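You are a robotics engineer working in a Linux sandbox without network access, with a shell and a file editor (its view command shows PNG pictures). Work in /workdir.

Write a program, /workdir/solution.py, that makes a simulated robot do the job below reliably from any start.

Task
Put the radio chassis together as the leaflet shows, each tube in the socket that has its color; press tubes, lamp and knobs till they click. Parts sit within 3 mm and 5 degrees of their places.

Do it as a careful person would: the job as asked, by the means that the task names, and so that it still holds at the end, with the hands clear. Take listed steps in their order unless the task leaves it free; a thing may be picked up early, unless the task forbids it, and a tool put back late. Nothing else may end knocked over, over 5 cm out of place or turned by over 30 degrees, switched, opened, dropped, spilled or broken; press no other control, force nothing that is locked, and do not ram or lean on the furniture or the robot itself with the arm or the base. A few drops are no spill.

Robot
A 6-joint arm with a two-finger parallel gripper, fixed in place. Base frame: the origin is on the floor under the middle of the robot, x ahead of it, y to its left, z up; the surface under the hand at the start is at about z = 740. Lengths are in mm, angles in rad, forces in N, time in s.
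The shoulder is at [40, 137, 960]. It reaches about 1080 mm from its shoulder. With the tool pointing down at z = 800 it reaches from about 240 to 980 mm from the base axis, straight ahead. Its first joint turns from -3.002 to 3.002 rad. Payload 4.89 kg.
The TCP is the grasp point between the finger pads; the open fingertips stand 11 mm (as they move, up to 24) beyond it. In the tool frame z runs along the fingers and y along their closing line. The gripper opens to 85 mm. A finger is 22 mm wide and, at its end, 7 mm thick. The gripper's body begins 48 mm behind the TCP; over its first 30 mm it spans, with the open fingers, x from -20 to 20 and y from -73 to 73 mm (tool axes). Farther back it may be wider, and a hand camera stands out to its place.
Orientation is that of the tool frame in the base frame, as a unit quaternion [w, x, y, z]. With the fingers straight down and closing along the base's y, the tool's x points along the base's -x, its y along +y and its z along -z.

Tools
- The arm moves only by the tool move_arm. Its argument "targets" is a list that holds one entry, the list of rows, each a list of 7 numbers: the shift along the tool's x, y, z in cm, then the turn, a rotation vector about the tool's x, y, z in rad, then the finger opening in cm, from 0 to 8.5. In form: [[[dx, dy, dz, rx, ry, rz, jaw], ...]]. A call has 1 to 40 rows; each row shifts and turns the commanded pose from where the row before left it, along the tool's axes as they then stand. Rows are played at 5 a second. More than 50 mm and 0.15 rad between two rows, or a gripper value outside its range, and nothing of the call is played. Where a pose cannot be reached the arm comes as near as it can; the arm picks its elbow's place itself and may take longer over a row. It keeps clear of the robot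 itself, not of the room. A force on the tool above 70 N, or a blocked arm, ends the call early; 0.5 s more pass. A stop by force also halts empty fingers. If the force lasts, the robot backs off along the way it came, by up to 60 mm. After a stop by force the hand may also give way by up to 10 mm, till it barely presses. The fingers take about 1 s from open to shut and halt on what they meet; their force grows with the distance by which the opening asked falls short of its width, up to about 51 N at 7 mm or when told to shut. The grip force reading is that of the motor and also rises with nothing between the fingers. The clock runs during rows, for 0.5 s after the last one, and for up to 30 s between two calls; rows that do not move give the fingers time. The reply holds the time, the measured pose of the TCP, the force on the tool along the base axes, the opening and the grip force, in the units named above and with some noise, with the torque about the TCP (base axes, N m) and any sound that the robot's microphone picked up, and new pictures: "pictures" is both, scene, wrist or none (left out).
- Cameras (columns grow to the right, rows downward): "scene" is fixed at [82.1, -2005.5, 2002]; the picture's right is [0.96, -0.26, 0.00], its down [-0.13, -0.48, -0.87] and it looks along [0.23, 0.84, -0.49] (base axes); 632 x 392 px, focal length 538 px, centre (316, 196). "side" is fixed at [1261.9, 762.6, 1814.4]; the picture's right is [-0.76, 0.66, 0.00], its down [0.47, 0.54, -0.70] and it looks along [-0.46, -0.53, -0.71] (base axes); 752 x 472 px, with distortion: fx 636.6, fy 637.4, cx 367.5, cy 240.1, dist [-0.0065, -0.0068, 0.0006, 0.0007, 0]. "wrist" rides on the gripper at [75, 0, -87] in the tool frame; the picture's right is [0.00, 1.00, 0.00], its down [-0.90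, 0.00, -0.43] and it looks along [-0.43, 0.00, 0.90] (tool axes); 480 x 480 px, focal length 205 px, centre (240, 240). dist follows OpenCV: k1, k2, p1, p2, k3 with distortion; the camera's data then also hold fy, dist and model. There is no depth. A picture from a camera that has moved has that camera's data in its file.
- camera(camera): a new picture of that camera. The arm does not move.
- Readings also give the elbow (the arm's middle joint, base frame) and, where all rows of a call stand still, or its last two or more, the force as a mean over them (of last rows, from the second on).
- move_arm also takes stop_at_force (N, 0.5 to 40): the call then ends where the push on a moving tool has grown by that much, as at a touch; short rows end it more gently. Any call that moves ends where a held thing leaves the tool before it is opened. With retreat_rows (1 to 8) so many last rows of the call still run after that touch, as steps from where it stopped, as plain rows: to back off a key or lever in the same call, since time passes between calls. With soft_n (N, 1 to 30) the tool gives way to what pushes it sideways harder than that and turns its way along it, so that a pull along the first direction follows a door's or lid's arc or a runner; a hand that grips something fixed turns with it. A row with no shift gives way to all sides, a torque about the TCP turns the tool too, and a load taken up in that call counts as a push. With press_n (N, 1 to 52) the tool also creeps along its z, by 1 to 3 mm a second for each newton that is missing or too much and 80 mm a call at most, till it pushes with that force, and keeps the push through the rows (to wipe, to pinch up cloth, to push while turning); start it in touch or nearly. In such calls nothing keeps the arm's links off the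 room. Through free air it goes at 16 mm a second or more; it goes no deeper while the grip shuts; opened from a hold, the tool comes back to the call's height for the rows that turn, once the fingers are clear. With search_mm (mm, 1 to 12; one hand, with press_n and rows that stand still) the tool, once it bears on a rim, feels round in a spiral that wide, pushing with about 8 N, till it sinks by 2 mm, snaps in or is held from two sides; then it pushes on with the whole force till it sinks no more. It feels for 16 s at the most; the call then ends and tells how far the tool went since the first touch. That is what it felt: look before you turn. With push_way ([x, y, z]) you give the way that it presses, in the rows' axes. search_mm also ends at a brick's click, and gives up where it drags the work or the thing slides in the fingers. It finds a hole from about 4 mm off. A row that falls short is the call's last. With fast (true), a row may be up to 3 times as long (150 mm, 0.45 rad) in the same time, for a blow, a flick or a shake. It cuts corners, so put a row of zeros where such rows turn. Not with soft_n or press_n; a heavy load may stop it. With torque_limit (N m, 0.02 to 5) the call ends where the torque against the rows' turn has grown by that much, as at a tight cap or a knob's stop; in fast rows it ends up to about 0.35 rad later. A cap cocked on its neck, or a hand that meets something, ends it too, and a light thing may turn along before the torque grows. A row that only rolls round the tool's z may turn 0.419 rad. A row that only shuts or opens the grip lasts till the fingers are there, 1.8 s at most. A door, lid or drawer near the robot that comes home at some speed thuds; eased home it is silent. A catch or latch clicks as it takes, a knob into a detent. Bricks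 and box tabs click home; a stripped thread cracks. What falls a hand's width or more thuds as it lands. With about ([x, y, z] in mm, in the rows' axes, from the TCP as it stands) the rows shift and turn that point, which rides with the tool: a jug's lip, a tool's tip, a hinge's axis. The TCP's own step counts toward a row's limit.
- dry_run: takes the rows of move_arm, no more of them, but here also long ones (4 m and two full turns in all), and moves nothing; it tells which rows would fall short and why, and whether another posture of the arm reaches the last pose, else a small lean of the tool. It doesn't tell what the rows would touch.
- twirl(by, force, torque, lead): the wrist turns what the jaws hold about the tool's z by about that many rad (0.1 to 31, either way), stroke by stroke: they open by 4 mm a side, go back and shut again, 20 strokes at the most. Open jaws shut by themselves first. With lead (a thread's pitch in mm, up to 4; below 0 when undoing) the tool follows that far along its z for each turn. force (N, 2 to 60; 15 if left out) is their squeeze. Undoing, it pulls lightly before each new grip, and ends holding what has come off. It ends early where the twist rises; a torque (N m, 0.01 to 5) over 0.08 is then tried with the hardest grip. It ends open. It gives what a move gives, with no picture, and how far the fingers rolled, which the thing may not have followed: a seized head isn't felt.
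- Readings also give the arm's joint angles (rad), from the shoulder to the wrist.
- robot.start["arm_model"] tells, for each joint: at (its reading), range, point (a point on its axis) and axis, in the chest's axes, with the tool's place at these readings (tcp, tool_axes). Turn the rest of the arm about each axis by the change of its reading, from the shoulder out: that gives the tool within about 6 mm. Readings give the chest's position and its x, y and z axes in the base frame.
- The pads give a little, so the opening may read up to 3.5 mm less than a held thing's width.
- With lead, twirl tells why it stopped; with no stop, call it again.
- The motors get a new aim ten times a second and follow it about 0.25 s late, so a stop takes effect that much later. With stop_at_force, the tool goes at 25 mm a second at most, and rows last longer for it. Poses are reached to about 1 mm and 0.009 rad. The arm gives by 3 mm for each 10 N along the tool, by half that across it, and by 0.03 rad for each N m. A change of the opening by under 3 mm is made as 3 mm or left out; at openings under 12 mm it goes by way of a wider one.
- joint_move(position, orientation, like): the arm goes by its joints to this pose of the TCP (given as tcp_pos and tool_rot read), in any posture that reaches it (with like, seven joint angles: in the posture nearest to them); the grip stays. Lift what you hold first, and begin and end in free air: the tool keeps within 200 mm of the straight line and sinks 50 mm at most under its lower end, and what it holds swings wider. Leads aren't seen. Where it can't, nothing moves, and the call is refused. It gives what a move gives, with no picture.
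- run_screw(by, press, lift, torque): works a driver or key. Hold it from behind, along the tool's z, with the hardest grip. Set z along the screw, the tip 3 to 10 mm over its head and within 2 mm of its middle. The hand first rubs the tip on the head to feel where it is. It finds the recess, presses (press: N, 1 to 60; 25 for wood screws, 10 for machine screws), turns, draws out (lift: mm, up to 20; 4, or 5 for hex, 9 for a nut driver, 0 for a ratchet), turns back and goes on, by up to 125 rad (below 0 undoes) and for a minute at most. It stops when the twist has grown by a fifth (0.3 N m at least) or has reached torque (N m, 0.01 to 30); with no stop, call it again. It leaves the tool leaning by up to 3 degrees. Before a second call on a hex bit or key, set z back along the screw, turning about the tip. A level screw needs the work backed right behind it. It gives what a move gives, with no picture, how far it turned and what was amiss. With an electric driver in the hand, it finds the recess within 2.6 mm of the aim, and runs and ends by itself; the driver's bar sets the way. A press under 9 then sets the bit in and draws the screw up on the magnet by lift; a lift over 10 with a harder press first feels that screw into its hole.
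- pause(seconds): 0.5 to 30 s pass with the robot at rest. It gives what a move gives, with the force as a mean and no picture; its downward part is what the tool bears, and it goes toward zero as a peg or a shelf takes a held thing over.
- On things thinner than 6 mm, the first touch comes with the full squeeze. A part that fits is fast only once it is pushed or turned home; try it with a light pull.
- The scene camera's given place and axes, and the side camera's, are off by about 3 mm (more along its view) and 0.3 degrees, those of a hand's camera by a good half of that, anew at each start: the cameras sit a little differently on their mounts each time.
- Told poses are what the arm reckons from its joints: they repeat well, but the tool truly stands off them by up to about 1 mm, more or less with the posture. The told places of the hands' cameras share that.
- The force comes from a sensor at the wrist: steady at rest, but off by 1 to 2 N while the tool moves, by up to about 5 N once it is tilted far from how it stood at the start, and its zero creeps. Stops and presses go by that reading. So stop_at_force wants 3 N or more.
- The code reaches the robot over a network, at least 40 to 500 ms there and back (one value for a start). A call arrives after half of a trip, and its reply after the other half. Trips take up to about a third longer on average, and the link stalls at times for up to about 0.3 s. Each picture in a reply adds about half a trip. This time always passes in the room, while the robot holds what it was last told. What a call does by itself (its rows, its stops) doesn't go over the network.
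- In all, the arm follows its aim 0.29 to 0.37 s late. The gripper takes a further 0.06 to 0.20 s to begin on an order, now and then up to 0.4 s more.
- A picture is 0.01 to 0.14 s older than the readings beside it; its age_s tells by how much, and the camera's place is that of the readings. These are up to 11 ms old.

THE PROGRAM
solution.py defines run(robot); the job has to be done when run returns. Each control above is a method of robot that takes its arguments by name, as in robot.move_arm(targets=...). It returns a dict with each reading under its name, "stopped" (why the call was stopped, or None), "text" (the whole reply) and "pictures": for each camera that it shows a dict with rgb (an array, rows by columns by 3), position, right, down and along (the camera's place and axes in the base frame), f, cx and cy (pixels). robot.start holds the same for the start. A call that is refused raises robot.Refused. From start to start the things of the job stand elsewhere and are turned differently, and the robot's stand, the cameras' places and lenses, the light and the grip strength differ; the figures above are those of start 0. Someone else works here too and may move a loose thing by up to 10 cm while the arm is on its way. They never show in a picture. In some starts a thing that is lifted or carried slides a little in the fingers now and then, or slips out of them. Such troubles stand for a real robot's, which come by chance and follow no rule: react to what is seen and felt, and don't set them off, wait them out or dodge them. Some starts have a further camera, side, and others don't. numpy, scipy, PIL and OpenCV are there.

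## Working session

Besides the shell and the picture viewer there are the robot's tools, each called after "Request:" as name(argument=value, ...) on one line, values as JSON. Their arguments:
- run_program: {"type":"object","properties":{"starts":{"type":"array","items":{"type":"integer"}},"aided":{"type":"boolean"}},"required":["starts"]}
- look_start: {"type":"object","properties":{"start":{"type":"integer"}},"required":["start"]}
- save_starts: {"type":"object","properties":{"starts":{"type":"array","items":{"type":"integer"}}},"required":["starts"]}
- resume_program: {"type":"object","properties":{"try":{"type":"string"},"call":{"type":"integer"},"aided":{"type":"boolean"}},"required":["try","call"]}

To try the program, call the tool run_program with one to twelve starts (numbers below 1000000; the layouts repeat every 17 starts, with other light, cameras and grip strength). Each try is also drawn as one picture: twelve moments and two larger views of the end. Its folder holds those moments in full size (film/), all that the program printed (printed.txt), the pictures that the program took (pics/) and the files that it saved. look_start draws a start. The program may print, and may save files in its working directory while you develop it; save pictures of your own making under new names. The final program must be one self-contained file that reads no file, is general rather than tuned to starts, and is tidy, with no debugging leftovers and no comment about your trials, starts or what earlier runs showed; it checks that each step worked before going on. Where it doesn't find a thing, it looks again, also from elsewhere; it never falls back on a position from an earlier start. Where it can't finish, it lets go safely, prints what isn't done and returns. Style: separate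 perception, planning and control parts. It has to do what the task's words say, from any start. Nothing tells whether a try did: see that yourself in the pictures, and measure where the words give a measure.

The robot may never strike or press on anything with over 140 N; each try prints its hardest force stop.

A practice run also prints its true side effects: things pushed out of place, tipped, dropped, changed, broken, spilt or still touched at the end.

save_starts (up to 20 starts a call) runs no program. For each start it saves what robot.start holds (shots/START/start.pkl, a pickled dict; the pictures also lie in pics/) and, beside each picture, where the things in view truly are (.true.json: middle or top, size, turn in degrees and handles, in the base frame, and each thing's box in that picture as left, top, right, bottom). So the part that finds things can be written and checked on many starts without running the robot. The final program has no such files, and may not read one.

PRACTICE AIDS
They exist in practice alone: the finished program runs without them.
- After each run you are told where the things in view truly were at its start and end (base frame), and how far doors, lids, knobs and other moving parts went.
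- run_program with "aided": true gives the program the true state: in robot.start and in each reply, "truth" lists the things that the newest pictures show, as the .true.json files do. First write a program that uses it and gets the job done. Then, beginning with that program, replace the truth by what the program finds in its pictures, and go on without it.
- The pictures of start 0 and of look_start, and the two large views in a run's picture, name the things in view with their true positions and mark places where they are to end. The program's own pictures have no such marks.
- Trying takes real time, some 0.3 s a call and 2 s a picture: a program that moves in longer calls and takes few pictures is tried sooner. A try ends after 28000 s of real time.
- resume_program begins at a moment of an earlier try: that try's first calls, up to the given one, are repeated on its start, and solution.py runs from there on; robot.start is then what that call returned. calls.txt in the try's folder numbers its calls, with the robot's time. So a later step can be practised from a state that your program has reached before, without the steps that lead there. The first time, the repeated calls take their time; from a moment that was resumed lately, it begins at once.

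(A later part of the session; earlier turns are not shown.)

```bash
cd /workdir && sed -n 1,360p src/c_perception.py
```

```text
# ======================================================================================
# Perception
# ======================================================================================

BIN_LOW, BIN_SIZE, BIN_COUNT = np.array([-1.0, -1.4, -2.2]), np.array([0.04, 0.05, 0.25]), (68, 52, 15)
VOXEL = 2.5
INSET = 2.5
TABLE_HEIGHT = 740.0
TABLE_AREA = (730, -80), (350, 680)
MIN_SUPPORT, MIN_WORTH, SURE_WORTH = 0.33, 0.55, 0.7
CLEAR_SUPPORT = 0.6


def read_pose(reply):
    return frame(Rotation.from_quat(np.roll(reply['tool_rot'], -1)).as_matrix(), reply['tcp_pos'])


def camera_pose(picture):
    axes = np.stack([picture['right'], picture['down'], picture['along']], 1)
    return frame(Rotation.from_matrix(axes).as_matrix(), picture['position'])


class Camera:
    """The wrist camera: its told and its true pose in the tool frame, and the colour of the light.

    `clarity` tells how well edges show in its pictures, against a camera with little blur and grain.
    """

    def __init__(self, start):
        tool = frame(Rotation.from_matrix(np.transpose(start['arm_model']['tool_axes'])).as_matrix(), start['tcp_pos'])
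        self.told = inverse(tool) @ camera_pose(start['pictures']['wrist'])
        self.mount, self.clarity = self.told.copy(), 0.8
        self.table_colour = self.likeness = None

    def learn_light(self, views):
        """Takes the commonest colour for the table's, and rates every colour for each material."""
        colours = np.vstack([view.colours[:view.size[1] // 2:3, ::3].reshape(-1, 3) for view in views])
        self.table_colour = np.median(colours, 0)
        for width in (0.1, 0.06, 0.04, 0.04):
            self.table_colour = np.median(colours[length((colours - self.table_colour)[:, :2]) < width], 0)
        counts = np.bincount(self.colour_bin(colours), minlength=np.prod(BIN_COUNT)).reshape(BIN_COUNT)
        usual = ndimage.gaussian_filter(counts / len(colours), (0.8, 0.8, 1.2)).ravel() + 0.3 / counts.size
        bins = BIN_LOW + (np.indices(BIN_COUNT).reshape(3, -1).T + 0.5) * BIN_SIZE
        self.likeness = {}
        for name, mean in COLOURS.items():
            tint = np.array(mean[:2]) - GREY
            variance = np.diag([0, 0, 0.4 ** 2])
            variance[:2, :2] = np.outer(tint, tint) * 0.22 ** 2 + np.eye(2) * (0.04 + 0.03 * mean[2] ** 2) ** 2
            density = sum(share * (1 + dot(offset @ np.linalg.inv(variance), offset) / 6) ** -4.5
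                          for share, offset in ((1, bins - mean), (0.35, bins - mean - SHADE)))
            odds = 0.25 + 0.75 * density / density.sum() / usual
            self.likeness[name] = np.minimum(np.log(odds), 3).astype(np.float32)

    def colour_bin(self, colours):
        index = ((colours - self.table_colour - BIN_LOW) / BIN_SIZE).astype(int)
        return np.ravel_multi_index(np.moveaxis(index, -1, 0), BIN_COUNT, mode='clip')


class View:
    """A picture of the wrist camera, with the pose of the tool that it was taken from."""

    def __init__(self, reply, camera):
        picture = reply['pictures']['wrist']
        self.camera, self.focal = camera, picture['f']
        self.centre = np.array([picture['cx'], picture['cy']]) - 0.5
        self.tool = frame((camera_pose(picture) @ inverse(camera.told))[:3, :3], reply['tcp_pos'])
        self.opening = round(reply['gripper_width'])
        self.rgb = picture['rgb']
        self.size = np.array(self.rgb.shape[1::-1])
        self.tone = np.sqrt(cv2.GaussianBlur(self.rgb.astype(np.float32), (0, 0), 0.7) / 255 + 0.02)
        logs = np.log(cv2.GaussianBlur(self.rgb.astype(np.float32), (0, 0), 0.8) + 5)
        self.colours = np.dstack([logs[..., 0] - logs[..., 1], logs[..., 2] - logs[..., 1], logs.mean(-1)])
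        self.grain = np.median(length(self.tone[:, 2:] - self.tone[:, :-2])) / 2

    @property
    def pose(self):
        return self.tool @ self.camera.mount

    def pixels(self, local):
        """The pixels of points given in the camera's frame."""
        return self.centre + self.focal * local[..., :2] / np.maximum(local[..., 2:], 1.0)

    def project(self, points):
        return self.pixels(apply(inverse(self.pose), points))

    def frames(self, pixels, border=4):
        return np.all((pixels > border) & (pixels < self.size - 1 - border), -1)

    def sees(self, points, things):
        """Which points are in the picture and hidden neither by the hand nor by (shape, pose) things."""
        eye = self.pose[:3, 3]
        seen = self.frames(self.project(points))
        start = points + 0.6 * unit(eye - points)
        step = eye - start
        local = apply(inverse(self.tool), start), rotate(inverse(self.tool), step)
        for box in hand_boxes(self.opening):
            seen &= ~box.blocks(*local, -0.7)
        for shape, pose in things:
            offset = apply(pose, shape.middle) - start
            t = np.clip(dot(offset, step) / dot(step, step), 0, 1)
            near = seen & (length(offset - t[:, None] * step) < shape.radius + 2)
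            if near.any():
                back = inverse(pose)
                seen[near] = ~shape.blocks(apply(back, start[near]), rotate(back, step[near]))
        return seen

    def colours_at(self, points):
        return lookup(self.colours, self.project(points)[None])[0]

    def likeness(self, points, material):
        """How much more like this material than like anything else the points look, as a logarithm."""
        return self.camera.likeness[material][self.camera.colour_bin(self.colours_at(points))]

    def colour_bins(self, known):
        """The colour bin of each pixel; -1 where the hand or the hull of a known cloud of points shows."""
        bins = self.camera.colour_bin(self.colours).astype(np.float32)
        hand = [apply(self.tool, list(product(*zip(box.low, box.high)))) for box in hand_boxes(self.opening)]
        for cloud in hand + [cloud for cloud in known if apply(inverse(self.pose), cloud)[:, 2].min() > 30]:
            cv2.fillConvexPoly(bins, cv2.convexHull(self.project(cloud).round().astype(np.int32)), -1)
        return bins

    def find_edges(self, pixels, normals, reach):
        """The offsets along the normals of the best edges within reach, and their strengths (0..1)."""
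        offsets = np.arange(-reach - 1, reach + 1.01, 1 / 3)
        line = pixels[:, None] + normals[:, None] * offsets[:, None]
        tangents = (normals[:, ::-1] * (-1, 1))[:, None]
        before, on, after = (lookup(self.tone, line + k * tangents, cv2.INTER_CUBIC) for k in (-1, 0, 1))
        profile = (before + on + after) / 3
        slope = length(profile[:, 4:] - profile[:, :-4]) * 0.75
        peaks = (slope[:, 1:-1] >= slope[:, :-2]) & (slope[:, 1:-1] > slope[:, 2:])
        merit = peaks * slope[:, 1:-1] * np.exp(-0.5 * (offsets[3:-3] / (0.6 * reach)) ** 2)
        rows, best = np.arange(len(pixels)), merit.argmax(1) + 1
        left, peak, right = (slope[rows, best + k] for k in (-1, 0, 1))
        fraction = np.clip(0.5 * (left - right) / np.minimum(left - 2 * peak + right, -1e-9), -1, 1)
        across = np.maximum(peak - length(after - before)[rows, best + 2] / 2, 0) * merit.any(1)
        return offsets[best + 2] + fraction / 3, across ** 2 / (across ** 2 + (2.5 * self.grain + 0.004) ** 2)


def lookup(image, pixels, how=cv2.INTER_LINEAR):
    """The image's values at pixels given as an array of rows by columns by 2."""
    return cv2.remap(image, pixels.astype(np.float32), None, how)


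@dataclass
class Match:
    """A pose fitted to pictures. `support` is the share of its edges that were found, over the camera's clarity."""
    pose: np.ndarray
    support: float = 0.0
    count: float = 0.0


def edge_equations(view, points, tangents, pivot, reach):
    """Measures edges. Returns offsets, strengths and the offsets' slopes by body and camera motion."""
    camera = view.pose
    local, direction = apply(inverse(camera), points), rotate(inverse(camera), tangents)
    pixels = view.pixels(local)
    along = view.pixels(local + 0.1 * direction) - pixels
    normals = unit(along)[:, ::-1] * (-1, 1)
    offsets, strengths = view.find_edges(pixels, normals, reach)
    slope = np.c_[normals, -dot(normals, local[:, :2]) / local[:, 2]] * (view.focal / local[:, 2:])
    in_base = rotate(camera, slope)
    return offsets, strengths, np.c_[in_base, np.cross(points - pivot, in_base), -slope, -np.cross(local, slope)]


def fit(shape, pose, views, others=(), reaches=(4, 3, 2, 2), freedom=(5, 5, 5, 0.3, 0.3, 0.3), axes=np.eye(3),
        fixed=np.zeros(3), calibrate=False):
    """Moves a shape till its edges lie on those in the pictures.

    `freedom` is the expected error of the pose along and about `axes`. Edges that only tell about
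    the direction `fixed` count little. With `calibrate` the camera's mount is corrected as well.
    Neighbouring edge points share their errors, so together they count for no more than the
    shape's size warrants.
    """
    basis = np.kron(np.eye(2), axes)
    stiffness = np.zeros((12, 12))
    stiffness[:6, :6] = basis @ np.diag(1 / np.square(freedom)) @ basis.T
    stiffness[6:, 6:] = np.diag(1 / np.square([4, 4, 4, 0.01, 0.01, 0.01])) * (1 if calibrate else 1e12)
    total, outlines = np.zeros(12), []
    for stage, reach in enumerate(reaches):
        if stage in (0, len(reaches) - 2):
            outlines = [(view, *visible_outline(shape, pose, view, others)) for view in views]
        pivot = apply(pose, shape.middle)
        equations = [edge_equations(view, apply(pose, points), rotate(pose, tangents), pivot, reach)
                     for view, points, tangents in outlines if len(points)]
        if not equations:
            return Match(pose)
        offsets, strengths, slopes = (np.concatenate(column) for column in zip(*equations))
        emphasis = 1 - 0.9 * (unit(slopes[:, :3]) @ fixed) ** 2
        step, trust = np.zeros(12), emphasis * min(1, 0.4 * shape.radius * len(equations) / emphasis.sum())
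        for width in np.geomspace(0.6 * reach, max(0.5, 0.25 * reach), 5):
            weights = trust * strengths / (1 + ((offsets - slopes @ step) / width) ** 2) ** 2
            normal = slopes.T @ (slopes * weights[:, None]) + stiffness
            step = np.linalg.solve(normal, slopes.T @ (weights * offsets) - stiffness @ total)
        total += step
        pose = moved(turned(pose, step[3:6], pivot), step[:3])
        if calibrate:
            views[0].camera.mount = views[0].camera.mount @ frame(origin=step[6:9]) @ turn(step[9:])
    support = np.average(strengths * np.exp(-((offsets - slopes @ step) / 0.9) ** 2), weights=emphasis)
    return Match(pose, support / views[0].camera.clarity, emphasis.sum())


def visible_outline(shape, pose, view, others):
    eye = apply(inverse(pose), view.pose[:3, 3])
    points, tangents = shape.outline(eye)
    sideways = length(np.cross(unit(eye - points), tangents)) > 0.25
    points, tangents = points[sideways], tangents[sideways]
    seen = view.sees(apply(pose, points), [(shape, pose), *others])
    return points[seen], tangents[seen]


def own_colour(materials, rise):
    """Which faces show their material's colour. Bright metal mirrors the table unless its normal rises."""
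    return (materials != 'mirror') | (rise > 0.5)


def colour_agreement(shape, pose, views, others):
    """How well the pictures show each of a shape's materials where the pose puts it (0: by chance)."""
    pick = np.random.default_rng(0).permutation(len(shape.points))[:500]
    points, normals, colours = apply(pose, shape.points[pick]), rotate(pose, shape.normals[pick]), shape.colours[pick]
    ratings = {}
    for view in views:
        seen = dot(normals, unit(view.pose[:3, 3] - points)) > 0.35
        seen[seen] = view.sees(points[seen], [(shape, pose), *others])
        for name in set(colours[seen]):
            these = seen & (colours == name)
            likeness = view.likeness(points[these], name) * own_colour(name, normals[these, 2])
            ratings.setdefault(name, []).extend(likeness)
    weights = [np.sqrt(len(values)) for values in ratings.values()]
    return np.average([np.mean(values) for values in ratings.values()], weights=weights) if ratings else 0.0


class ColourVolume:
    """For each material, how much each point over the table looks like it, averaged over the views."""

    def __init__(self, views, low, high, materials, known):
        self.low = np.array(low, float)
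        columns, rows, levels = np.ceil((high - self.low) / VOXEL).astype(int)
        table = np.stack([views[0].camera.likeness[name] for name in materials], 1)
        values = np.zeros((len(materials), levels, rows, columns), np.int8)
        pictures = [(view, view.colour_bins(known)) for view in views]
        for level in range(levels):
            total, count = np.zeros((rows * columns, len(materials)), np.float32), np.ones(rows * columns, np.float32)
            for view, bins in pictures:
                plane = (inverse(view.pose) @ frame(np.eye(3) * VOXEL, self.low + level * VOXEL * Z))[:3, [0, 1, 3]]
                lens = np.array([[view.focal, 0, view.centre[0]], [0, view.focal, view.centre[1]], [0, 0, 1]])
                seen = cv2.warpPerspective(bins, lens @ plane, (columns, rows), borderValue=-1,
                                           flags=cv2.INTER_NEAREST | cv2.WARP_INVERSE_MAP).ravel()
                depth = plane[2, 0] * np.arange(columns) + plane[2, 1] * np.arange(rows)[:, None] + plane[2, 2]
                inside = np.flatnonzero((seen >= 0) & (depth.ravel() > 40) & (depth.ravel() < 520))
                total[inside] += table[seen[inside].astype(int)]
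                count[inside] += 1
            values[:, level] = np.round(32 * total / count[:, None]).T.reshape(-1, rows, columns)
        self.layers, self.size = dict(zip(materials, values)), (levels, rows, columns)

    def contrast(self, material, size):
        """The likeness to a material, less that of the surroundings; a rim is only a thin line."""
        layers, cells = self.layers[material], round(size / VOXEL)
        if material == 'rim':
            return layers - ndimage.uniform_filter(layers, (1, 5, 5), np.int16)
        return layers - ndimage.uniform_filter(np.maximum(layers, 0), (1, cells, cells), np.int16)

    @staticmethod
    def probes(thing, rest):
        """Points that show from above on a resting thing, with their materials and weights."""
        shape = thing.shape
        free = ~shape.blocks(shape.points + 0.5 * shape.normals, np.tile(200 * rest[2, :3], (len(shape.points), 1)))
        rise = rotate(rest, shape.normals)[:, 2]
        free &= (rise > -0.05) & own_colour(shape.colours, rise)
        probes = []
        for name in sorted(set(shape.colours[free])):
            inside = shape.points - (INSET if name != 'rim' else 0) * shape.normals
            choice = np.random.default_rng(0).permutation(inside[free & (shape.colours == name)])
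            weight = np.sqrt(len(choice)) * (2 if name == thing.colour else 1)
            probes += [(point, name, weight / len(choice[:30])) for point in apply(rest, choice[:30])]
        points, names, weights = zip(*probes)
        return np.array(points), names, np.float32(weights / np.sum(weights))

    def proposals(self, thing, heights, count, allowed):
        """The likeliest poses of a thing that rests at one of these heights and in an allowed place."""
        levels, rows, columns = self.size
        shape = thing.shape
        edge = int(shape.radius / VOXEL) + 2
        contrast = {name: np.pad(self.contrast(name, 2 * shape.radius), ((0, 0), (edge, edge), (edge, edge)))
                    for name in set(shape.colours)}
        places = self.low + np.insert(np.indices((columns, rows)).T, 2, 0, -1) * VOXEL
        penalty = np.where(allowed(places), 0, -999).astype(np.float32)
        found = []
        for rest in thing.rests:
            rest = thing.grounded(rest)
            points, names, weights = self.probes(thing, rest)
            turns = thing.symmetry if abs(rest[2, 2]) > 0.999 else 1
            headings = spread(0, 2 * np.pi / turns, max(0.07, 9 / shape.radius)) if turns else [0.0]
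            for heading, height in product(headings, heights):
                cells = np.round((apply(about(Z, heading), points) + (height - self.low[2]) * Z) / VOXEL).astype(int)
                score = penalty.copy()
                for (x, y, z), name, weight in zip(cells + (edge, edge, 0), names, weights):
                    score += weight * contrast[name][np.clip(z, 0, levels - 1), y:y + rows, x:x + columns]
                for _ in range(4):
                    _, best, _, (x, y) = cv2.minMaxLoc(score)
                    found.append((best, shift(*places[y, x, :2], height) @ about(Z, heading) @ rest))
                    cv2.circle(score, (x, y), 7, -999, -1)
        return distinct(thing, found, count)

    def tumbled(self, thing, count, allowed):
        """The likeliest poses of a thing that may lie any way, by a random search."""
        shape, random = thing.shape, np.random.default_rng(0)
        names = sorted(set(shape.colours))
        contrast = np.array([self.contrast(name, 2 * shape.radius) for name in names])
        groups = [random.permutation(np.flatnonzero(shape.colours == name)) for name in names]
        weights = np.concatenate([np.full(len(group[:50]), np.sqrt(len(group)) / len(group[:50])) for group in groups])
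        chosen = np.concatenate([group[:50] for group in groups])
        material, normals = np.searchsorted(names, shape.colours[chosen]), shape.normals[chosen]
        points = shape.points[chosen] - (INSET if thing.colour != 'rim' else 0) * normals
        marked = material == names.index(thing.colour)

        def score(poses):
            x, y, z = np.moveaxis(np.round((apply(poses, points) - self.low) / VOXEL).astype(int), -1, 0)
            values = contrast.take(np.ravel_multi_index((material, z, y, x), contrast.shape, mode='clip'))
            rise = poses[:, 2, :3] @ normals.T
            shown = weights * (1 + marked) * (rise > -0.3) * own_colour(shape.colours[chosen], rise)
            middles = apply(poses, shape.middle) * (1, 1, 0) + self.low * Z
            return np.where(allowed(middles) & (z.min(1) >= -1), dot(values, shown) / (shown.sum(1) + 1e-9), -999)

        chances = np.maximum(contrast[names.index(thing.colour)].ravel(), 0.01).astype(float) ** 3
        cells = np.unravel_index(random.choice(len(chances), 30000, p=chances / chances.sum()), self.size)
        poses = frame(Rotation.random(30000, random).as_matrix(), self.low + VOXEL * np.stack(cells[::-1], 1))
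        poses = poses @ frame(origin=-random.choice(points[marked], len(poses)))
        poses = poses[np.argsort(-np.concatenate([score(chunk) for chunk in np.split(poses, 10)]))[:3000]]
        blocks = np.floor(apply(poses, shape.middle) / (0.5 * shape.radius, 0.5 * shape.radius, 25))
        poses = poses[np.sort(np.unique(np.c_[blocks, np.arange(len(poses)) % 4], axis=0, return_index=True)[1])[:400]]
        centred, values = frame(origin=shape.middle), score(poses)
        for size in np.geomspace(8, 1.5, 120):
            steps = random.normal(0, size, (2, len(poses), 3))
            trials = moved(poses @ centred @ turn(steps[0] / shape.radius) @ inverse(centred), 0.5 * steps[1])
            better = (trial_values := score(trials)) > values
            poses[better], values[better] = trials[better], trial_values[better]
        return distinct(thing, zip(values, poses), count)


def anywhere(places):
    return np.ones(places.shape[:-1], bool)


def distinct(thing, scored_poses, count):
    """The best of the poses, leaving out those that are much like a better one."""
    middle, kept = thing.shape.middle, []
    spacing = np.clip(0.6 * thing.shape.radius, 15, 40)
    for _, pose in sorted(scored_poses, key=lambda entry: -entry[0]):
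        close = [other for other in kept if length(apply(other, middle) - apply(pose, middle)) < spacing]
        if len(close) < 4 and all(length(rotation_vector(inverse(other) @ thing.spun_like(pose, other))) > 0.5
                                  or abs(other[2, 3] - pose[2, 3]) > 5 for other in close):
            kept.append(pose)
            if len(kept) == count:
                break
    return kept


class Scene:
    """Where the chassis, the trays and the parts are, as far as the pictures have shown."""
```

```bash
cd /workdir && sed -n 360,700p src/c_perception.py; cat build.py; cat dev/ed.py; ls dev | tr '\n' ' '
```

```text
    def __init__(self, start):
        self.camera = Camera(start)
        self.floor = TABLE_HEIGHT
        self.chassis = Thing('chassis', chassis_shape(), 'blue', tilts(0))
        self.trays = [Thing('tube tray', tube_tray_shape(), 'dark wood', tilts(0)),
                      Thing('parts tray', parts_tray_shape(), 'wood', tilts(0))]
        self.leaflet = Thing('leaflet', leaflet_shape(), 'white', tilts(0))
        self.parts = kit()
        self.steps = leaflet_steps()
        self.seats = sum(self.steps, [])

    def things(self, *without):
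        return [thing for thing in (self.chassis, *self.trays, *self.parts)
                if thing.pose is not None and thing not in without]

    def bodies(self, *without):
        return [(thing.shape, thing.pose) for thing in self.things(*without)]

    def seated_parts(self):
        return [seat.part for seat in self.seats if seat.part]

    def loose_parts(self):
        return [part for part in self.parts if part not in self.seated_parts()]

    def open_seats(self):
        """The empty seats of the first unfinished step."""
        steps = ([seat for seat in seats if seat.part is None] for seats in self.steps)
        steps = ([seat for seat in seats if not skip(seat)] for seats in steps)  # dev
        return next(filter(None, steps), [])

    def free_seat_of(self, part):
        for seat in self.seats:
            if seat.part is part:
                seat.part = None

    def is_stray(self, part):
        """Whether a part lies on the chassis outside its seat."""
        if part.pose is None or any(seat.name == part.name and self.is_seated(part, seat) for seat in self.seats):
            return False
        x, y, z = apply(inverse(self.chassis.pose), part.middle)
        return abs(x) < 110 and abs(y) < 170 and z > DECK

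    def may_roll_off(self, part):
        """Whether a round part lies on a tray, so near the rim by the table's edge that a nudge could send it over."""
        if part.pose is None or part.symmetry or abs(part.pose[2, 2]) > 0.5:
            return False
        raised = apply(part.pose, part.shape.cloud)[:, 2].min() > self.floor + 3
        places = [apply(inverse(tray.pose), part.middle) for tray in self.things(self.chassis, *self.parts)]
        return raised and any(-115 < x < -76 and abs(y) < 120 for x, y, _ in places)

    def seat_pose(self, seat):
        return self.chassis.pose @ shift(*seat.place)

    def leaflet_gap(self, points):
        """How far points stay from the leaflet. Till it is found, all behind the chassis is taken to be it."""
        if self.chassis.pose is None:
            return np.full(points.shape[:-1], np.inf)
        pose, reach = self.leaflet.pose, 235
        if pose is None:
            pose, reach = self.chassis.pose @ shift(110), np.inf
        x, y, z = np.moveaxis(apply(inverse(pose), points), -1, 0)
        return np.maximum(np.cos(LEAFLET_SLOPE) * z - np.sin(LEAFLET_SLOPE) * x - 2, np.abs(y) - reach)

    def before_leaflet(self, places):
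        return self.leaflet_gap(places) > -3

    def beside_chassis(self, places):
        local = apply(inverse(self.chassis.pose), places)
        return self.before_leaflet(places) & np.any(np.abs(local[..., :2]) > (95, 155), -1)

    def near_trays(self, places):
        near = [anywhere(places) if tray.pose is None else length(places - tray.pose[:3, 3]) < 260
                for tray in self.trays]
        return self.beside_chassis(places) & np.any(near, 0)

    def room_for(self, fixture, places):
        """Which places are far enough from the other fixtures."""
        others = self.things(fixture, *self.parts)
        return np.all([anywhere(places)] + [length(places - other.pose[:3, 3]) > 190 for other in others], 0)

    def volume(self, wanted, views, middle, reach, height=110):
        """The colours of the wanted things in a box on the table, as far as no known part explains them."""
        corner, middle = np.array([*np.broadcast_to(reach, 2), 0]), np.array([*middle[:2], self.floor])
        materials = sorted({name for thing in wanted for name in thing.shape.colours})
        known = [apply(part.pose, part.shape.cloud) for part in self.things(self.chassis, *self.trays, *wanted)]
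        if self.chassis.pose is not None and self.chassis not in wanted:
            known += [apply(self.chassis.pose @ solid.at, solid.faces(4)[0]) for solid in self.chassis.shape.solids[1:]]
        return ColourVolume(views, middle - corner, middle + corner + height * Z, materials, known)

    @staticmethod
    def nearest_views(views, point, count):
        views = [view for view in views if view.sees(point[None], [])[0]]
        return sorted(views, key=lambda view: length(view.pose[:3, 3] - point))[:count]

    def overlaps(self, thing, pose):
        """Whether a thing in this pose would lie in the table, the leaflet, the chassis or another part."""
        points = apply(pose, thing.shape.points[::3] - 2 * thing.shape.normals[::3])
        inside = (self.leaflet_gap(points) < -5) & (self.leaflet.pose is not None)
        for other in self.things(thing, *self.trays):
            if length(other.middle - points[0]) < other.shape.radius + 2 * thing.shape.radius:
                inside |= other.shape.blocks(apply(inverse(other.pose), points), 0 * points + 0.01)
                if other.name == thing.name and length(other.middle - apply(pose, thing.shape.middle)) < 15:
                    return True
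        return points[:, 2].min() < self.floor - 3 or inside.mean() > 0.15

    def floats(self, thing, pose):
        """Whether a thing in this pose would hang in the air, touching nothing and higher than a tray could hold it."""
        points = apply(pose, thing.shape.cloud)
        others = cKDTree(np.vstack([apply(other.pose, other.shape.cloud) for other in self.things(thing)]))
        on_tray = any(tray.pose is None or length(points - tray.middle).min() < 160 for tray in self.trays)
        return points[:, 2].min() > self.floor + 4 + on_tray * DIAL_BLOCK and others.query(points)[0].min() > 5

    def rate(self, thing, match, views):
        """The worth of a match by its edges and colours; 0 if it isn't to be believed."""
        if match.count < 25 or match.support < MIN_SUPPORT:
            return 0.0
        colour = colour_agreement(thing.shape, match.pose, views, self.bodies(thing))
        needed = -0.5 if thing.colour == 'rim' else 0.1
        return match.support + 0.1 * colour if colour > needed else 0.0

    def find_fixture(self, thing, volume, views):
        """Looks for the chassis or a tray, which stand flat on the table."""
        def allowed(places):
            return self.room_for(thing, places) & (thing is self.chassis or self.beside_chassis(places))

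        matches = [fit(thing.shape, pose, self.nearest_views(views, pose[:3, 3], 6), self.bodies(thing),
                       (9, 7, 5, 4, 3, 2, 2), (9, 9, 1.5, 1e-4, 1e-4, 0.06))
                   for pose in volume.proposals(thing, [self.floor], 10, allowed)]
        best = max(matches, key=lambda match: match.support)
        report(f'  {thing.name} {[round(float(m.support), 2) for m in matches]}')  # dev
        if thing in self.trays:
            best = self.fit_tray(thing, best.pose, views)
        if best.support > 0.3:
            self.place_fixture(thing, best.pose)
        return best.support > 0.3

    def find_leaflet(self, views):
        """Looks for the leaflet, which stands behind the chassis and faces it."""
        matches = []
        for x, y in product((140, 190), range(-180, 181, 60)):
            pose = self.chassis.pose @ shift(x, y)
            matches.append(fit(self.leaflet.shape, pose, self.nearest_views(views, pose[:3, 3], 8), self.bodies(),
                               (40, 30, 22, 16, 12, 8, 5, 3, 2, 2), (40, 40, 1.5, 1e-4, 1e-4, 0.2)))
        best = max(matches, key=lambda match: match.support)
        report(f'  leaflet {[round(float(m.support), 2) for m in matches]}')  # dev
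        self.leaflet.pose = best.pose if best.support > 0.4 else None

    def fit_tray(self, tray, pose, views):
        """Fits a tray from poses round this one for as long as that helps, as shadows and its outline can mislead."""
        views, best = self.nearest_views(views, pose[:3, 3], 7), Match(pose)
        steps = np.array([5, -5, 15, -15, 27, -27])
        offsets = [*BOTH_WAYS, *shift(x=steps), *shift(y=steps)]
        while True:
            match = max((fit(tray.shape, best.pose @ offset, views, self.bodies(tray), (5, 3, 2, 2),
                             (4, 4, 0.5, 1e-4, 1e-4, 0.03)) for offset in offsets), key=lambda match: match.support)
            report(f'  adjust {tray.name} {match.support:.2f} {change(tray, best.pose, match.pose)}')  # dev
            if match.support < best.support + 0.01:
                return best
            best = match

    def calibrate(self, views):
        """Corrects the camera's mount so that the chassis looks right from all sides, and measures its clarity."""
        views = self.nearest_views(views, self.chassis.middle, 14)
        match = fit(self.chassis.shape, self.chassis.pose, views, self.bodies(self.chassis), (7, 6, 5, 4, 3, 2, 2),
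                    (5, 5, 5, 1e-4, 1e-4, 0.05), calibrate=True)
        self.chassis.pose, self.floor = match.pose, match.pose[2, 3]
        self.camera.clarity = np.clip(self.camera.clarity * match.support / CLEAR_SUPPORT, 0.6, 1.0)

    def find_part(self, part, proposals, views, bar=MIN_WORTH):
        """Fits a part to the pictures from each proposed pose, and takes the best fit if it is good enough.

        A fit to few pictures has to be better. One of bright metal may be worse, as its outline is faint.
        Unless the best fit stands upright, it is tried end for end as well.
        """
        best, found = bar - 0.1 * (part.colour == 'rim'), None
        part.lose()
        for _ in range(2):
            for pose in proposals:
                near = self.nearest_views(views, apply(pose, part.shape.middle), 5)
                match = fit(part.shape, pose, near, self.bodies(), (10, 7, 5, 3, 2, 2), (6, 6, 6, 0.25, 0.25, 0.25))
                worth = self.rate(part, match, near) - (0.6, 0.45, 0.15, 0.05, 0, 0)[len(near)]
                if worth > best and not self.floats(part, match.pose) and not self.overlaps(part, match.pose):
                    best, found = worth, match.pose
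            proposals = [] if found is None or found[2, 2] > 0.7 else part.flipped(found) @ shift(z=(-5, 0, 5))
        part.pose = found
        report(f'  found {part.name} {best:.2f} {describe(part)}')  # dev
        return found is not None and self.track(part, self.nearest_views(views, part.middle, 6))

    def find_parts(self, views):
        """Looks by the trays for the parts that are still missing. True if all are found."""
        for _ in range(2):
            missing = [part for part in self.parts if part.pose is None]
            volume = self.volume(missing, views, *TABLE_AREA) if missing else None
            for part in missing:
                heights = self.floor + np.array([DIAL_BLOCK] if part.name == 'dial plate' else [0, 6])
                self.find_part(part, volume.proposals(part, heights, 14, self.near_trays), views)
        return all(part.pose is not None for part in self.parts)

    def find_again(self, thing, views, middles, reach, bar=SURE_WORTH):
        """Looks round some places for a thing that has been moved or has fallen, on whatever it may rest."""
        if thing not in self.parts:
            return self.find_fixture(thing, self.volume([thing], views, middles[0], reach), views)
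        proposals = [self.seat_pose(seat) for seat in self.seats if seat.name == thing.name]
        heights = self.floor + np.array([0, 6, DIAL_BLOCK if thing.name == 'dial plate' else 14, DECK, DECK + 9])
        count = max(30 // len(middles), 10)
        for middle in middles:
            volume = self.volume([thing], views, middle, reach, 160)
            proposals += volume.proposals(thing, heights, count, self.before_leaflet)
            proposals += volume.tumbled(thing, count, self.before_leaflet)
        return self.find_part(thing, proposals, views, bar)

    def find_anywhere(self, thing, views):
        """Looks all over the table; for a part patch by patch, so that no look-alike crowds it out."""
        if thing not in self.parts:
            return self.find_again(thing, views, TABLE_AREA[:1], TABLE_AREA[1])
        patches = list(product(spread(400, 1180, 260), self.chassis.middle[1] + spread(-620, 620, 250)))
        return self.find_again(thing, views, patches, 130 + thing.shape.radius, MIN_WORTH)

    def track(self, part, views, error=1.5):
        """Corrects a part's pose from fresh pictures. False if it isn't where it was."""
        others = self.bodies(part)
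        angle = 2 * error / part.shape.radius
        match = fit(part.shape, part.pose, views, others, (5, 3, 2, 2), (error,) * 3 + (angle,) * 3)
        if match.support < 0.5 and len(views) > 1:
            wider = fit(part.shape, part.pose, views, others, (14, 10, 7, 5, 3, 2, 2), (6, 6, 6, 0.25, 0.25, 0.25))
            match = wider if wider.support > max(match.support + 0.1, 0.45) else match
        lean = angle_between(match.pose[:3, 2], UP)
        if lean < 0.04 + 0.9 / part.shape.radius:
            axis = unit(np.cross(match.pose[:3, 2], UP))
            upright = turned(match.pose, axis * lean, apply(match.pose, part.shape.middle))
            level = fit(part.shape, upright, views, others, (2, 2), (1, 1, 1, 1e-4, 1e-4, angle))
            match = level if level.support > match.support - 0.03 else match
        believed = self.rate(part, match, views) > 0
        report(f'  track {part.name} {believed} {match.support:.2f} n{match.count:.0f} {change(part, part.pose, match.pose)}')  # dev
        if believed:
            part.pose = match.pose
        return believed

    def doubts(self, thing, views, bar=0.18):
        """Whether the pictures should show a thing in its place, and don't. A lone picture has to reach `bar`."""
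        size, others = thing.shape.radius, self.bodies(thing)
        matches = [fit(thing.shape, thing.pose, [view], others, (3, 2), (1.5,) * 3 + (2 / size,) * 3)
                   for view in views if length(view.pose[:3, 3] - thing.middle) < 260 + 2 * size]
        matches = [match for match in matches if match.count >= max(size, 20)]
        if not matches:
            return False
        supports, counts = [match.support for match in matches], [match.count for match in matches]
        if np.average(supports, weights=counts) < 0.35: report(f'  watch {thing.name} {np.round(supports, 2)}')  # dev
        if thing not in self.parts:
            return max(supports) < 0.16
        return np.average(supports, weights=counts) < (0.27 if len(matches) > 1 else bar)

    def drop_doubted(self, parts, views):
        """Forgets the poses of the parts that are doubted, and frees their seats. Returns those parts."""
        doubted = [part for part in parts if self.doubts(part, views)]
        for part in doubted:
            report(f'DISPLACED {part.name}')  # dev
            part.lose()
            self.free_seat_of(part)
        return doubted

    def place_fixture(self, thing, pose):
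        """Sets the pose of a tray, or of the chassis together with the parts on it."""
        for seat in self.seats:
            if seat.part and thing is self.chassis:
                seat.part.pose = pose @ inverse(thing.pose) @ seat.part.pose
        thing.pose = pose

    def is_seated(self, part, seat):
        goal = self.seat_pose(seat)
        error = inverse(goal) @ part.spun_like(part.pose, goal)
        return length(apply(error, part.shape.middle) - part.shape.middle) < 4 and length(rotation_vector(error)) < 0.12

    def track_chassis(self, views):
        """Corrects the chassis's pose from fresh pictures; a shift has to show clearly. False if it is far off."""
        near, wide = (fit(self.chassis.shape, self.chassis.pose, views, self.bodies(self.chassis), reaches,
                          (error, error, 0.4, 1e-4, 1e-4, error / 150))
                      for reaches, error in (((3, 2, 2), 0.7), ((16, 12, 8, 5, 3, 2, 2), 10)))
        match = near if near.support > max(wide.support - 0.12 / len(views), MIN_SUPPORT) else wide
        report(f'  chassis {near.support:.2f} {wide.support:.2f} n{match.count:.0f} {change(self.chassis, self.chassis.pose, match.pose)}')  # dev
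        if match.support > MIN_SUPPORT:
            self.place_fixture(self.chassis, match.pose)
        return match.support > MIN_SUPPORT

    @staticmethod
    def track_held(part, grip, view, pick):
        """The tool's pose in the held part's frame as the picture shows it; None if it can't be told.

        A part that has moved in the fingers has swung about their closing line, and has slid the
        way that was down at some time since the tool was at `pick`. One picture tells little about
        depth, so the larger such a move, the more clearly it has to show.
        """
        shape, pose, tool = part.shape, view.tool @ inverse(grip), view.tool
        pads, closing = apply(tool, (0, 0, 10)), tool[:3, 1]
        size = length(apply(pose, shape.cloud) - pads).max()
        best = steady = fit(shape, pose, [view], [], (4, 3, 2, 2), (1, 0.4, 1, 0.006, 0.025, 0.006),
                            tool[:3, :3], closing)

        def worth(match):
            edges = (match.support - 0.25) * min(match.count / max(steady.count, 1), 1.2)
            return edges + 0.2 * colour_agreement(shape, match.pose, [view], [])

        most = worth(steady) + 0.06
        slants = spread(*sorted(np.arctan2(-at[2, 0], -at[2, 2]) for at in (pick, tool)), 0.5)
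        swings = np.arange(-5, 6) * min(0.1, 3.5 / size)
        for slant, slide, swing in product(slants, np.arange(0, min(17, 0.5 * size), 3), swings):
            axes = (tool @ about(Y, slant))[:3, :3]
            start = moved(turned(pose, swing * closing, pads), slide * axes[:, 2])
            match = fit(shape, start, [view], [], (4, 3, 2), (1, 0.4, 1.5, 0.006, 0.025, 0.006), axes, closing)
            move = match.pose @ inverse(pose)
            handicap = 0.012 * length(apply(move, pads) - pads) + 1.2 * abs(rotation_vector(move) @ closing)
            if match.support > steady.support - 0.1 and (value := worth(match) - handicap) > most:
                best, most = match, value
        report(f'  held {part.name} {best.support:.2f} n{best.count:.0f} {change(part, pose, best.pose, view.tool)}')  # dev
        return inverse(best.pose) @ tool if best.support > 0.25 else None

    def turn_mark_up(self, part, views):
        """Makes a part's pose point to its marked end. False if the pictures don't tell."""
        mark, top, vote = part.mark, 2 * part.shape.middle[2] * Z, 0.0
        for (sign, pose), view in product(((1, part.pose), (-1, part.flipped(part.pose))), views):
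            spot, around = (apply(pose, radius * circle(radius, 1) + top) for radius in (1.5, mark.radius))
            if dot(pose[:3, 2], unit(view.pose[:3, 3] - spot[0])) > 0.35 and view.sees(spot, self.bodies(part)).all():
                inner, outer = (np.median(view.colours_at(points), 0) for points in (spot, around))
                vote += sign * ((inner - outer) @ mark.contrast - mark.bar)
        report(f'  mark vote {part.name} {vote:.2f}')  # dev
        if vote < -0.1:
            part.pose = part.flipped(part.pose)
            self.track(part, views)
        return abs(vote) > 0.1
"""build.py [final | drops[prob] | name,name,...]: joins src/ into solution.py"""
import glob,sys
final=sys.argv[1:]==['final']
parts=[open(f).read().strip('\n') for f in sorted(glob.glob('/workdir/src/[a-z]_*.py')) if not(final and 'z_dev' in f)]
text='\n\n\n'.join(parts)+'\n'
if final: text=''.join(l for l in text.splitlines(True) if not l.rstrip().endswith('# dev'))
elif sys.argv[1:] and sys.argv[1].startswith('drops'): text+=f'DROPS = {sys.argv[1][5:] or 1}\n'
elif sys.argv[1:]: text+=f'ONLY = {sys.argv[1].split(",")!r}\n'
compile(text,'solution.py','exec'); open('/workdir/solution.py','w').write(text); print(len(text.splitlines()),'lines')
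def sub(f,a,b,n=1):
    f={'A':'a_geometry','B':'b_models','C':'c_perception','D':'d_planning','E':'e_control','Z':'z_dev'}[f]; f=f'/workdir/src/{f}.py'
    s=open(f).read(); assert s.count(a)==n,(f,a,s.count(a)); open(f,'w').write(s.replace(a,b))
def between(f,a,b,new):
    f={'A':'a_geometry','B':'b_models','C':'c_perception','D':'d_planning','E':'e_control','Z':'z_dev'}[f]; f=f'/workdir/src/{f}.py'
    s=open(f).read(); assert s.count(a)==1,(a,s.count(a)); i=s.index(a); j=s.index(b,i) if b else len(s); open(f,'w').write(s[:i]+new+s[j:])
base.py cal.pkl can_4013.pkl can_4023.pkl cand0.pkl cand1.pkl chassis.json chassis2.json colours.pkl crops.py dev_err.pkl dl.py dry_sets.pkl ed.py ends.py geo.py held.pkl held.py held2.pkl hv.py knobends.pkl labels.pkl lamps.py lg.py lib.py m2.py m3.py m4.py m_chassis.py m_parts.py meas.py mk_held.py mk_held2.py mon.py mont.py o0.txt o1.txt o2.txt pick.py plot.py pv.py r0.pkl r1.pkl rv.py scenes0.pkl scenes1.pkl sel.pkl show.py sm.py sv.py t1.py t10.py t11.py t12.py t13.py t14.py t15.py t16.py t17.py t18.py t19.py t2.py t20.py t21.py t22.py t3.py t30.py t31.py t32.py t33.py t34.py t35.py t36.py t4.py t40.py t41.py t42.py t43.py t44.py t45.py t46.py t47.py t48.py t49.py t5.py t50.py t51.py t52.py t53.py t54.py t55.py t56.py t57.py t58.py t59.py t6.py t60.py t61.py t62.py t63.py t64.py t65.py t66.py t67.py t68.py t69.py t7.py t70.py t71.py t72.py t73.py t74.py t75.py t76.py t8.py t80.py t81.py t82.py t83.py t84.py t85.py t86.py t87.py t88.py t89.py t9.py tidy.sh 
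```

```bash
cd /workdir && cat dev/rv.py dev/t89.py dev/base.py | head -150; ls shots | tr '\n' ' '; ls runs | grep -i -E "resum|from" | head; ls runs/036_start4023
```

```text
"""helpers for recorded runs"""
from lib import *
import lib
LOG=[]; lib.report=LOG.append
CLAR={518:.7,308:.77,324:.85,329:.85,333:.9}
class Run:
    def __init__(s,name):
        s.dir=sorted(glob.glob(f'/workdir/runs/{name}' if '_' in str(name) else f'/workdir/runs/*_start{name}'))[-1]
        s.d=d=pickle.load(open(s.dir+'/views.pkl','rb')); s.start=d['start']; s.sc=Scene(s.start); s.cache={}; s.n=len(d['shots'])
        s.sc.camera.learn_light([s.view(k) for k in range(9)])
    def view(s,k):
        if k not in s.cache:
            r=dict(s.d['shots'][k]); w=dict(r['pictures']['wrist']); w['rgb']=cv2.imdecode(w['rgb'],1); r['pictures']={'wrist':w}; s.cache[k]=View(r,s.sc.camera)
        return s.cache[k]
    def at(s,k):
        st=s.d['surveyed'][1] if k=='s' else s.d['end'] if k=='e' else s.d['shots'][k]['state']; sc=s.sc
        sc.camera.mount=st['mount'].copy(); sc.camera.clarity=st.get('clarity',CLAR.get(int(s.dir.split('start')[-1]),1.0)); sc.floor=st['floor']; sc.leaflet.pose=st.get('leaflet')
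        for x,p in zip((sc.chassis,*sc.trays,*sc.parts),st['poses']): x.pose=p
        for x,i in zip(sc.seats,st['seats']): x.part=None if i is None else sc.parts[i]
        s.held=None if st['held'] is None else sc.parts[st['held']]; s.grip=st['grip']
        return sc
    def part(s,name,i=0): return [p for p in s.sc.parts if name in p.name][i]
    def crop(s,k,c,half=60,px=300,model=True,after=1):
        sc=s.at(min(k+after,s.n-1)); v=s.view(k); u=v.project(c).astype(int); h=int(min(230,half*205/apply(inverse(v.pose),c)[2]))
        return cv2.resize(overlay(v,sc.bodies() if model else [],4,(u[0]-h,u[1]-h,u[0]+h,u[1]+h)),(px,px),interpolation=cv2.INTER_AREA)
"""whole-job plans with early parking"""
from t61 import *
todo=[s for s in sorted(S) if any(map(scene_of(s)[0].may_roll_off,scene_of(s)[0].parts))]
for s in todo[int(sys.argv[1])::2]:
  for park in (1,):
    sc,pl=scene_of(s); t0=time.time(); line=[]
    for p in sc.parts:
        if park and sc.may_roll_off(p):
            t=pl.parking(p)
            if t is None: line.append('no removal'); continue
            grip=inverse(p.pose)@t.pick.tool; up=moved(t.pick.tool,pl.lift(p,t.pick.tool,t.width))
            ok=pl.route(up,moved(t.place.tool,HOVER*UP),t.width,p,grip) is not None
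            line.append(f'PARK {p.name} {lean(t.pick)}>{lean(t.place)}/{t.cost:.1f} pick{t.pick.cost:.1f} w{t.width} open{t.pick.opening:.0f} tip{apply(grip,(0,0,finger_reach(t.width))).round(1)} {ok} at {t.target[:3,3].round()} {time.time()-t0:.0f}s'); p.pose=t.place.tool@inverse(grip)
    for seats in sc.steps:
        for seat in sorted(seats,key=lambda x:-x.place[0]):
            ps=[p for p in sc.loose_parts() if p.name==seat.name and p.pose is not None]
            if not ps: line.append(seat.name+' missing'); continue
            p=min(ps,key=lambda p:-p.pose[2,2]); out=bring(sc,pl,p,seat)
            if len(out)>1 or 'NO' in out[0] or float(out[0].split('/')[1])>3.5 or seat.name=='lamp': line.append(f"{seat.name}: {' '.join(out)}")
            if seat.part is None: seat.part=p; p.pose=sc.seat_pose(seat)
    print(s,'L%d'%(s%17),' | '.join(line),flush=True)
import numpy as np, pickle, time
from scipy.spatial.transform import Rotation as Rot
DOWN = np.diag([-1.0, 1.0, -1.0])
def rz(a): return Rot.from_rotvec([0,0,a]).as_matrix()
def ry(a): return Rot.from_rotvec([0,a,0]).as_matrix()
def rx(a): return Rot.from_rotvec([a,0,0]).as_matrix()
def qmat(q): return Rot.from_quat([q[1],q[2],q[3],q[0]]).as_matrix()
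def mquat(R):
    q=Rot.from_matrix(R).as_quat(); return [float(q[3]),float(q[0]),float(q[1]),float(q[2])]
class Arm:
    def __init__(s,robot):
        s.r=robot; s.last=robot.start; s.p=np.array(s.last['tcp_pos'],float); s.R=qmat(s.last['tool_rot']); s.jaw=85.
        s.shots=[]
    def sync(s):
        s.p=np.array(s.last['tcp_pos'],float); s.R=qmat(s.last['tool_rot'])
    def rows(s,p,R,jaw,step=45.,turn=0.14):
        p=np.array(p,float)
        rv=Rot.from_matrix(s.R.T@R).as_rotvec()
        n=max(1,int(np.ceil(max(np.linalg.norm(p-s.p)/step,np.linalg.norm(rv)/turn))))
        out=[];Rc=s.R.copy()
        for i in range(n):
            d=Rc.T@(p-s.p)/n/10
            out.append([*map(float,d),*map(float,rv/n),jaw/10])
            Rc=Rc@Rot.from_rotvec(rv/n).as_matrix()
        return out
    def go(s,p=None,R=None,jaw=None,step=45.,turn=0.14,hold=0,pic=None,**kw):
        p=s.p if p is None else np.array(p,float); R=s.R if R is None else R; jaw=s.jaw if jaw is None else jaw
        rows=s.rows(p,R,jaw,step,turn)+[[0,0,0,0,0,0,jaw/10]]*hold
        while rows:
            a=dict(kw)
            if pic and len(rows)<=40: a['pictures']=pic
            s.last=s.r.move_arm(targets=[rows[:40]],**a); rows=rows[40:]
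            if s.last['stopped'] or 'out of reach' in s.last['text']: break
        s.p,s.R,s.jaw=p,R,jaw
        if s.last['stopped'] or 'out of reach' in s.last['text']:
            print('STOP',s.last['stopped'],'out of reach' in s.last['text']); s.sync()
        if pic: s.shots.append(dict(s.last))
        return s.last
    def look(s,target,dist,yaw=0.,elev=np.pi/2,pic='wrist',jaw=None):
        """camera looks at target from dist, view direction has heading yaw, and depression elev"""
        R=rz(yaw)@ry(-(np.pi/2-elev-0.4452))@DOWN
        al=R@np.array([-0.4307,0,0.9025])
        c=np.array(target)-dist*al
        p=c-R@np.array([75,0,-87.])
        while p[2]<868 or c[2]<905:
            c=c-al*2; p=p-al*2
        return s.go(p,R,jaw,hold=2,pic=pic)
def show(tag,r,ref=None):
    p=np.array(r['tcp_pos']); extra=[l for l in r['text'].split('\n') if l.split(':')[0] not in('t','tcp_pos','tool_rot','contact_force','moment','gripper_width','gripper_force','joint angles','elbow','chest position','chest axes',"joints allow a turn about the tool's z of",'mean force')]
    print(tag,r['t'],np.round(p-(ref if ref is not None else 0),1),'F',r.get('mean force',r['contact_force']),'M',r['moment'],'w',r['gripper_width'],r['gripper_force'],extra)
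def exact(a,p,R,jaw=None,n=2,pic=None):
    r=a.go(p,R,jaw,hold=1)
    for i in range(n):
        e=np.array(p)-r['tcp_pos']; Re=R@qmat(r['tool_rot']).T
        print('   err',np.round(e,2),np.round(Rot.from_matrix(Re).as_rotvec(),4))
        if i<n-1: r=a.go(a.p+e,Re@a.R,hold=1)
    if pic: r=a.go(pic=pic)
    return r
def chas(x,y,z=0): return np.array([804.14,-169.48,740])+rz(-0.0061)@np.array([x,y,z])
0 1 10 1003 105 11 12 12345 123456 13 14 15 16 17 18 19 2 20 2000 2001 2002 2003 2004 2005 2006 2007 2008 2009 2010 2011 2012 2013 2014 2015 2016 2017 2018 2019 2020 2021 2022 2023 2024 2025 2026 2027 2028 2029 2030 2031 2032 2033 2034 2035 2500 3 3009 3010 3011 3013 3014 3015 3024 3025 308 311 37 4 4013 4023 413 5 500000 517 518 54 54321 6 7 7777 777777 8 9 99999 999999 calls.txt
film
film.png
log.txt
pics
printed.txt
solution.py
views.pkl
```

Request:
save_starts(starts=[5108])

```text
shots/5108: start.pkl, pics/000_scene.true.json, pics/000_wrist.true.json, pics/000_side.true.json
```

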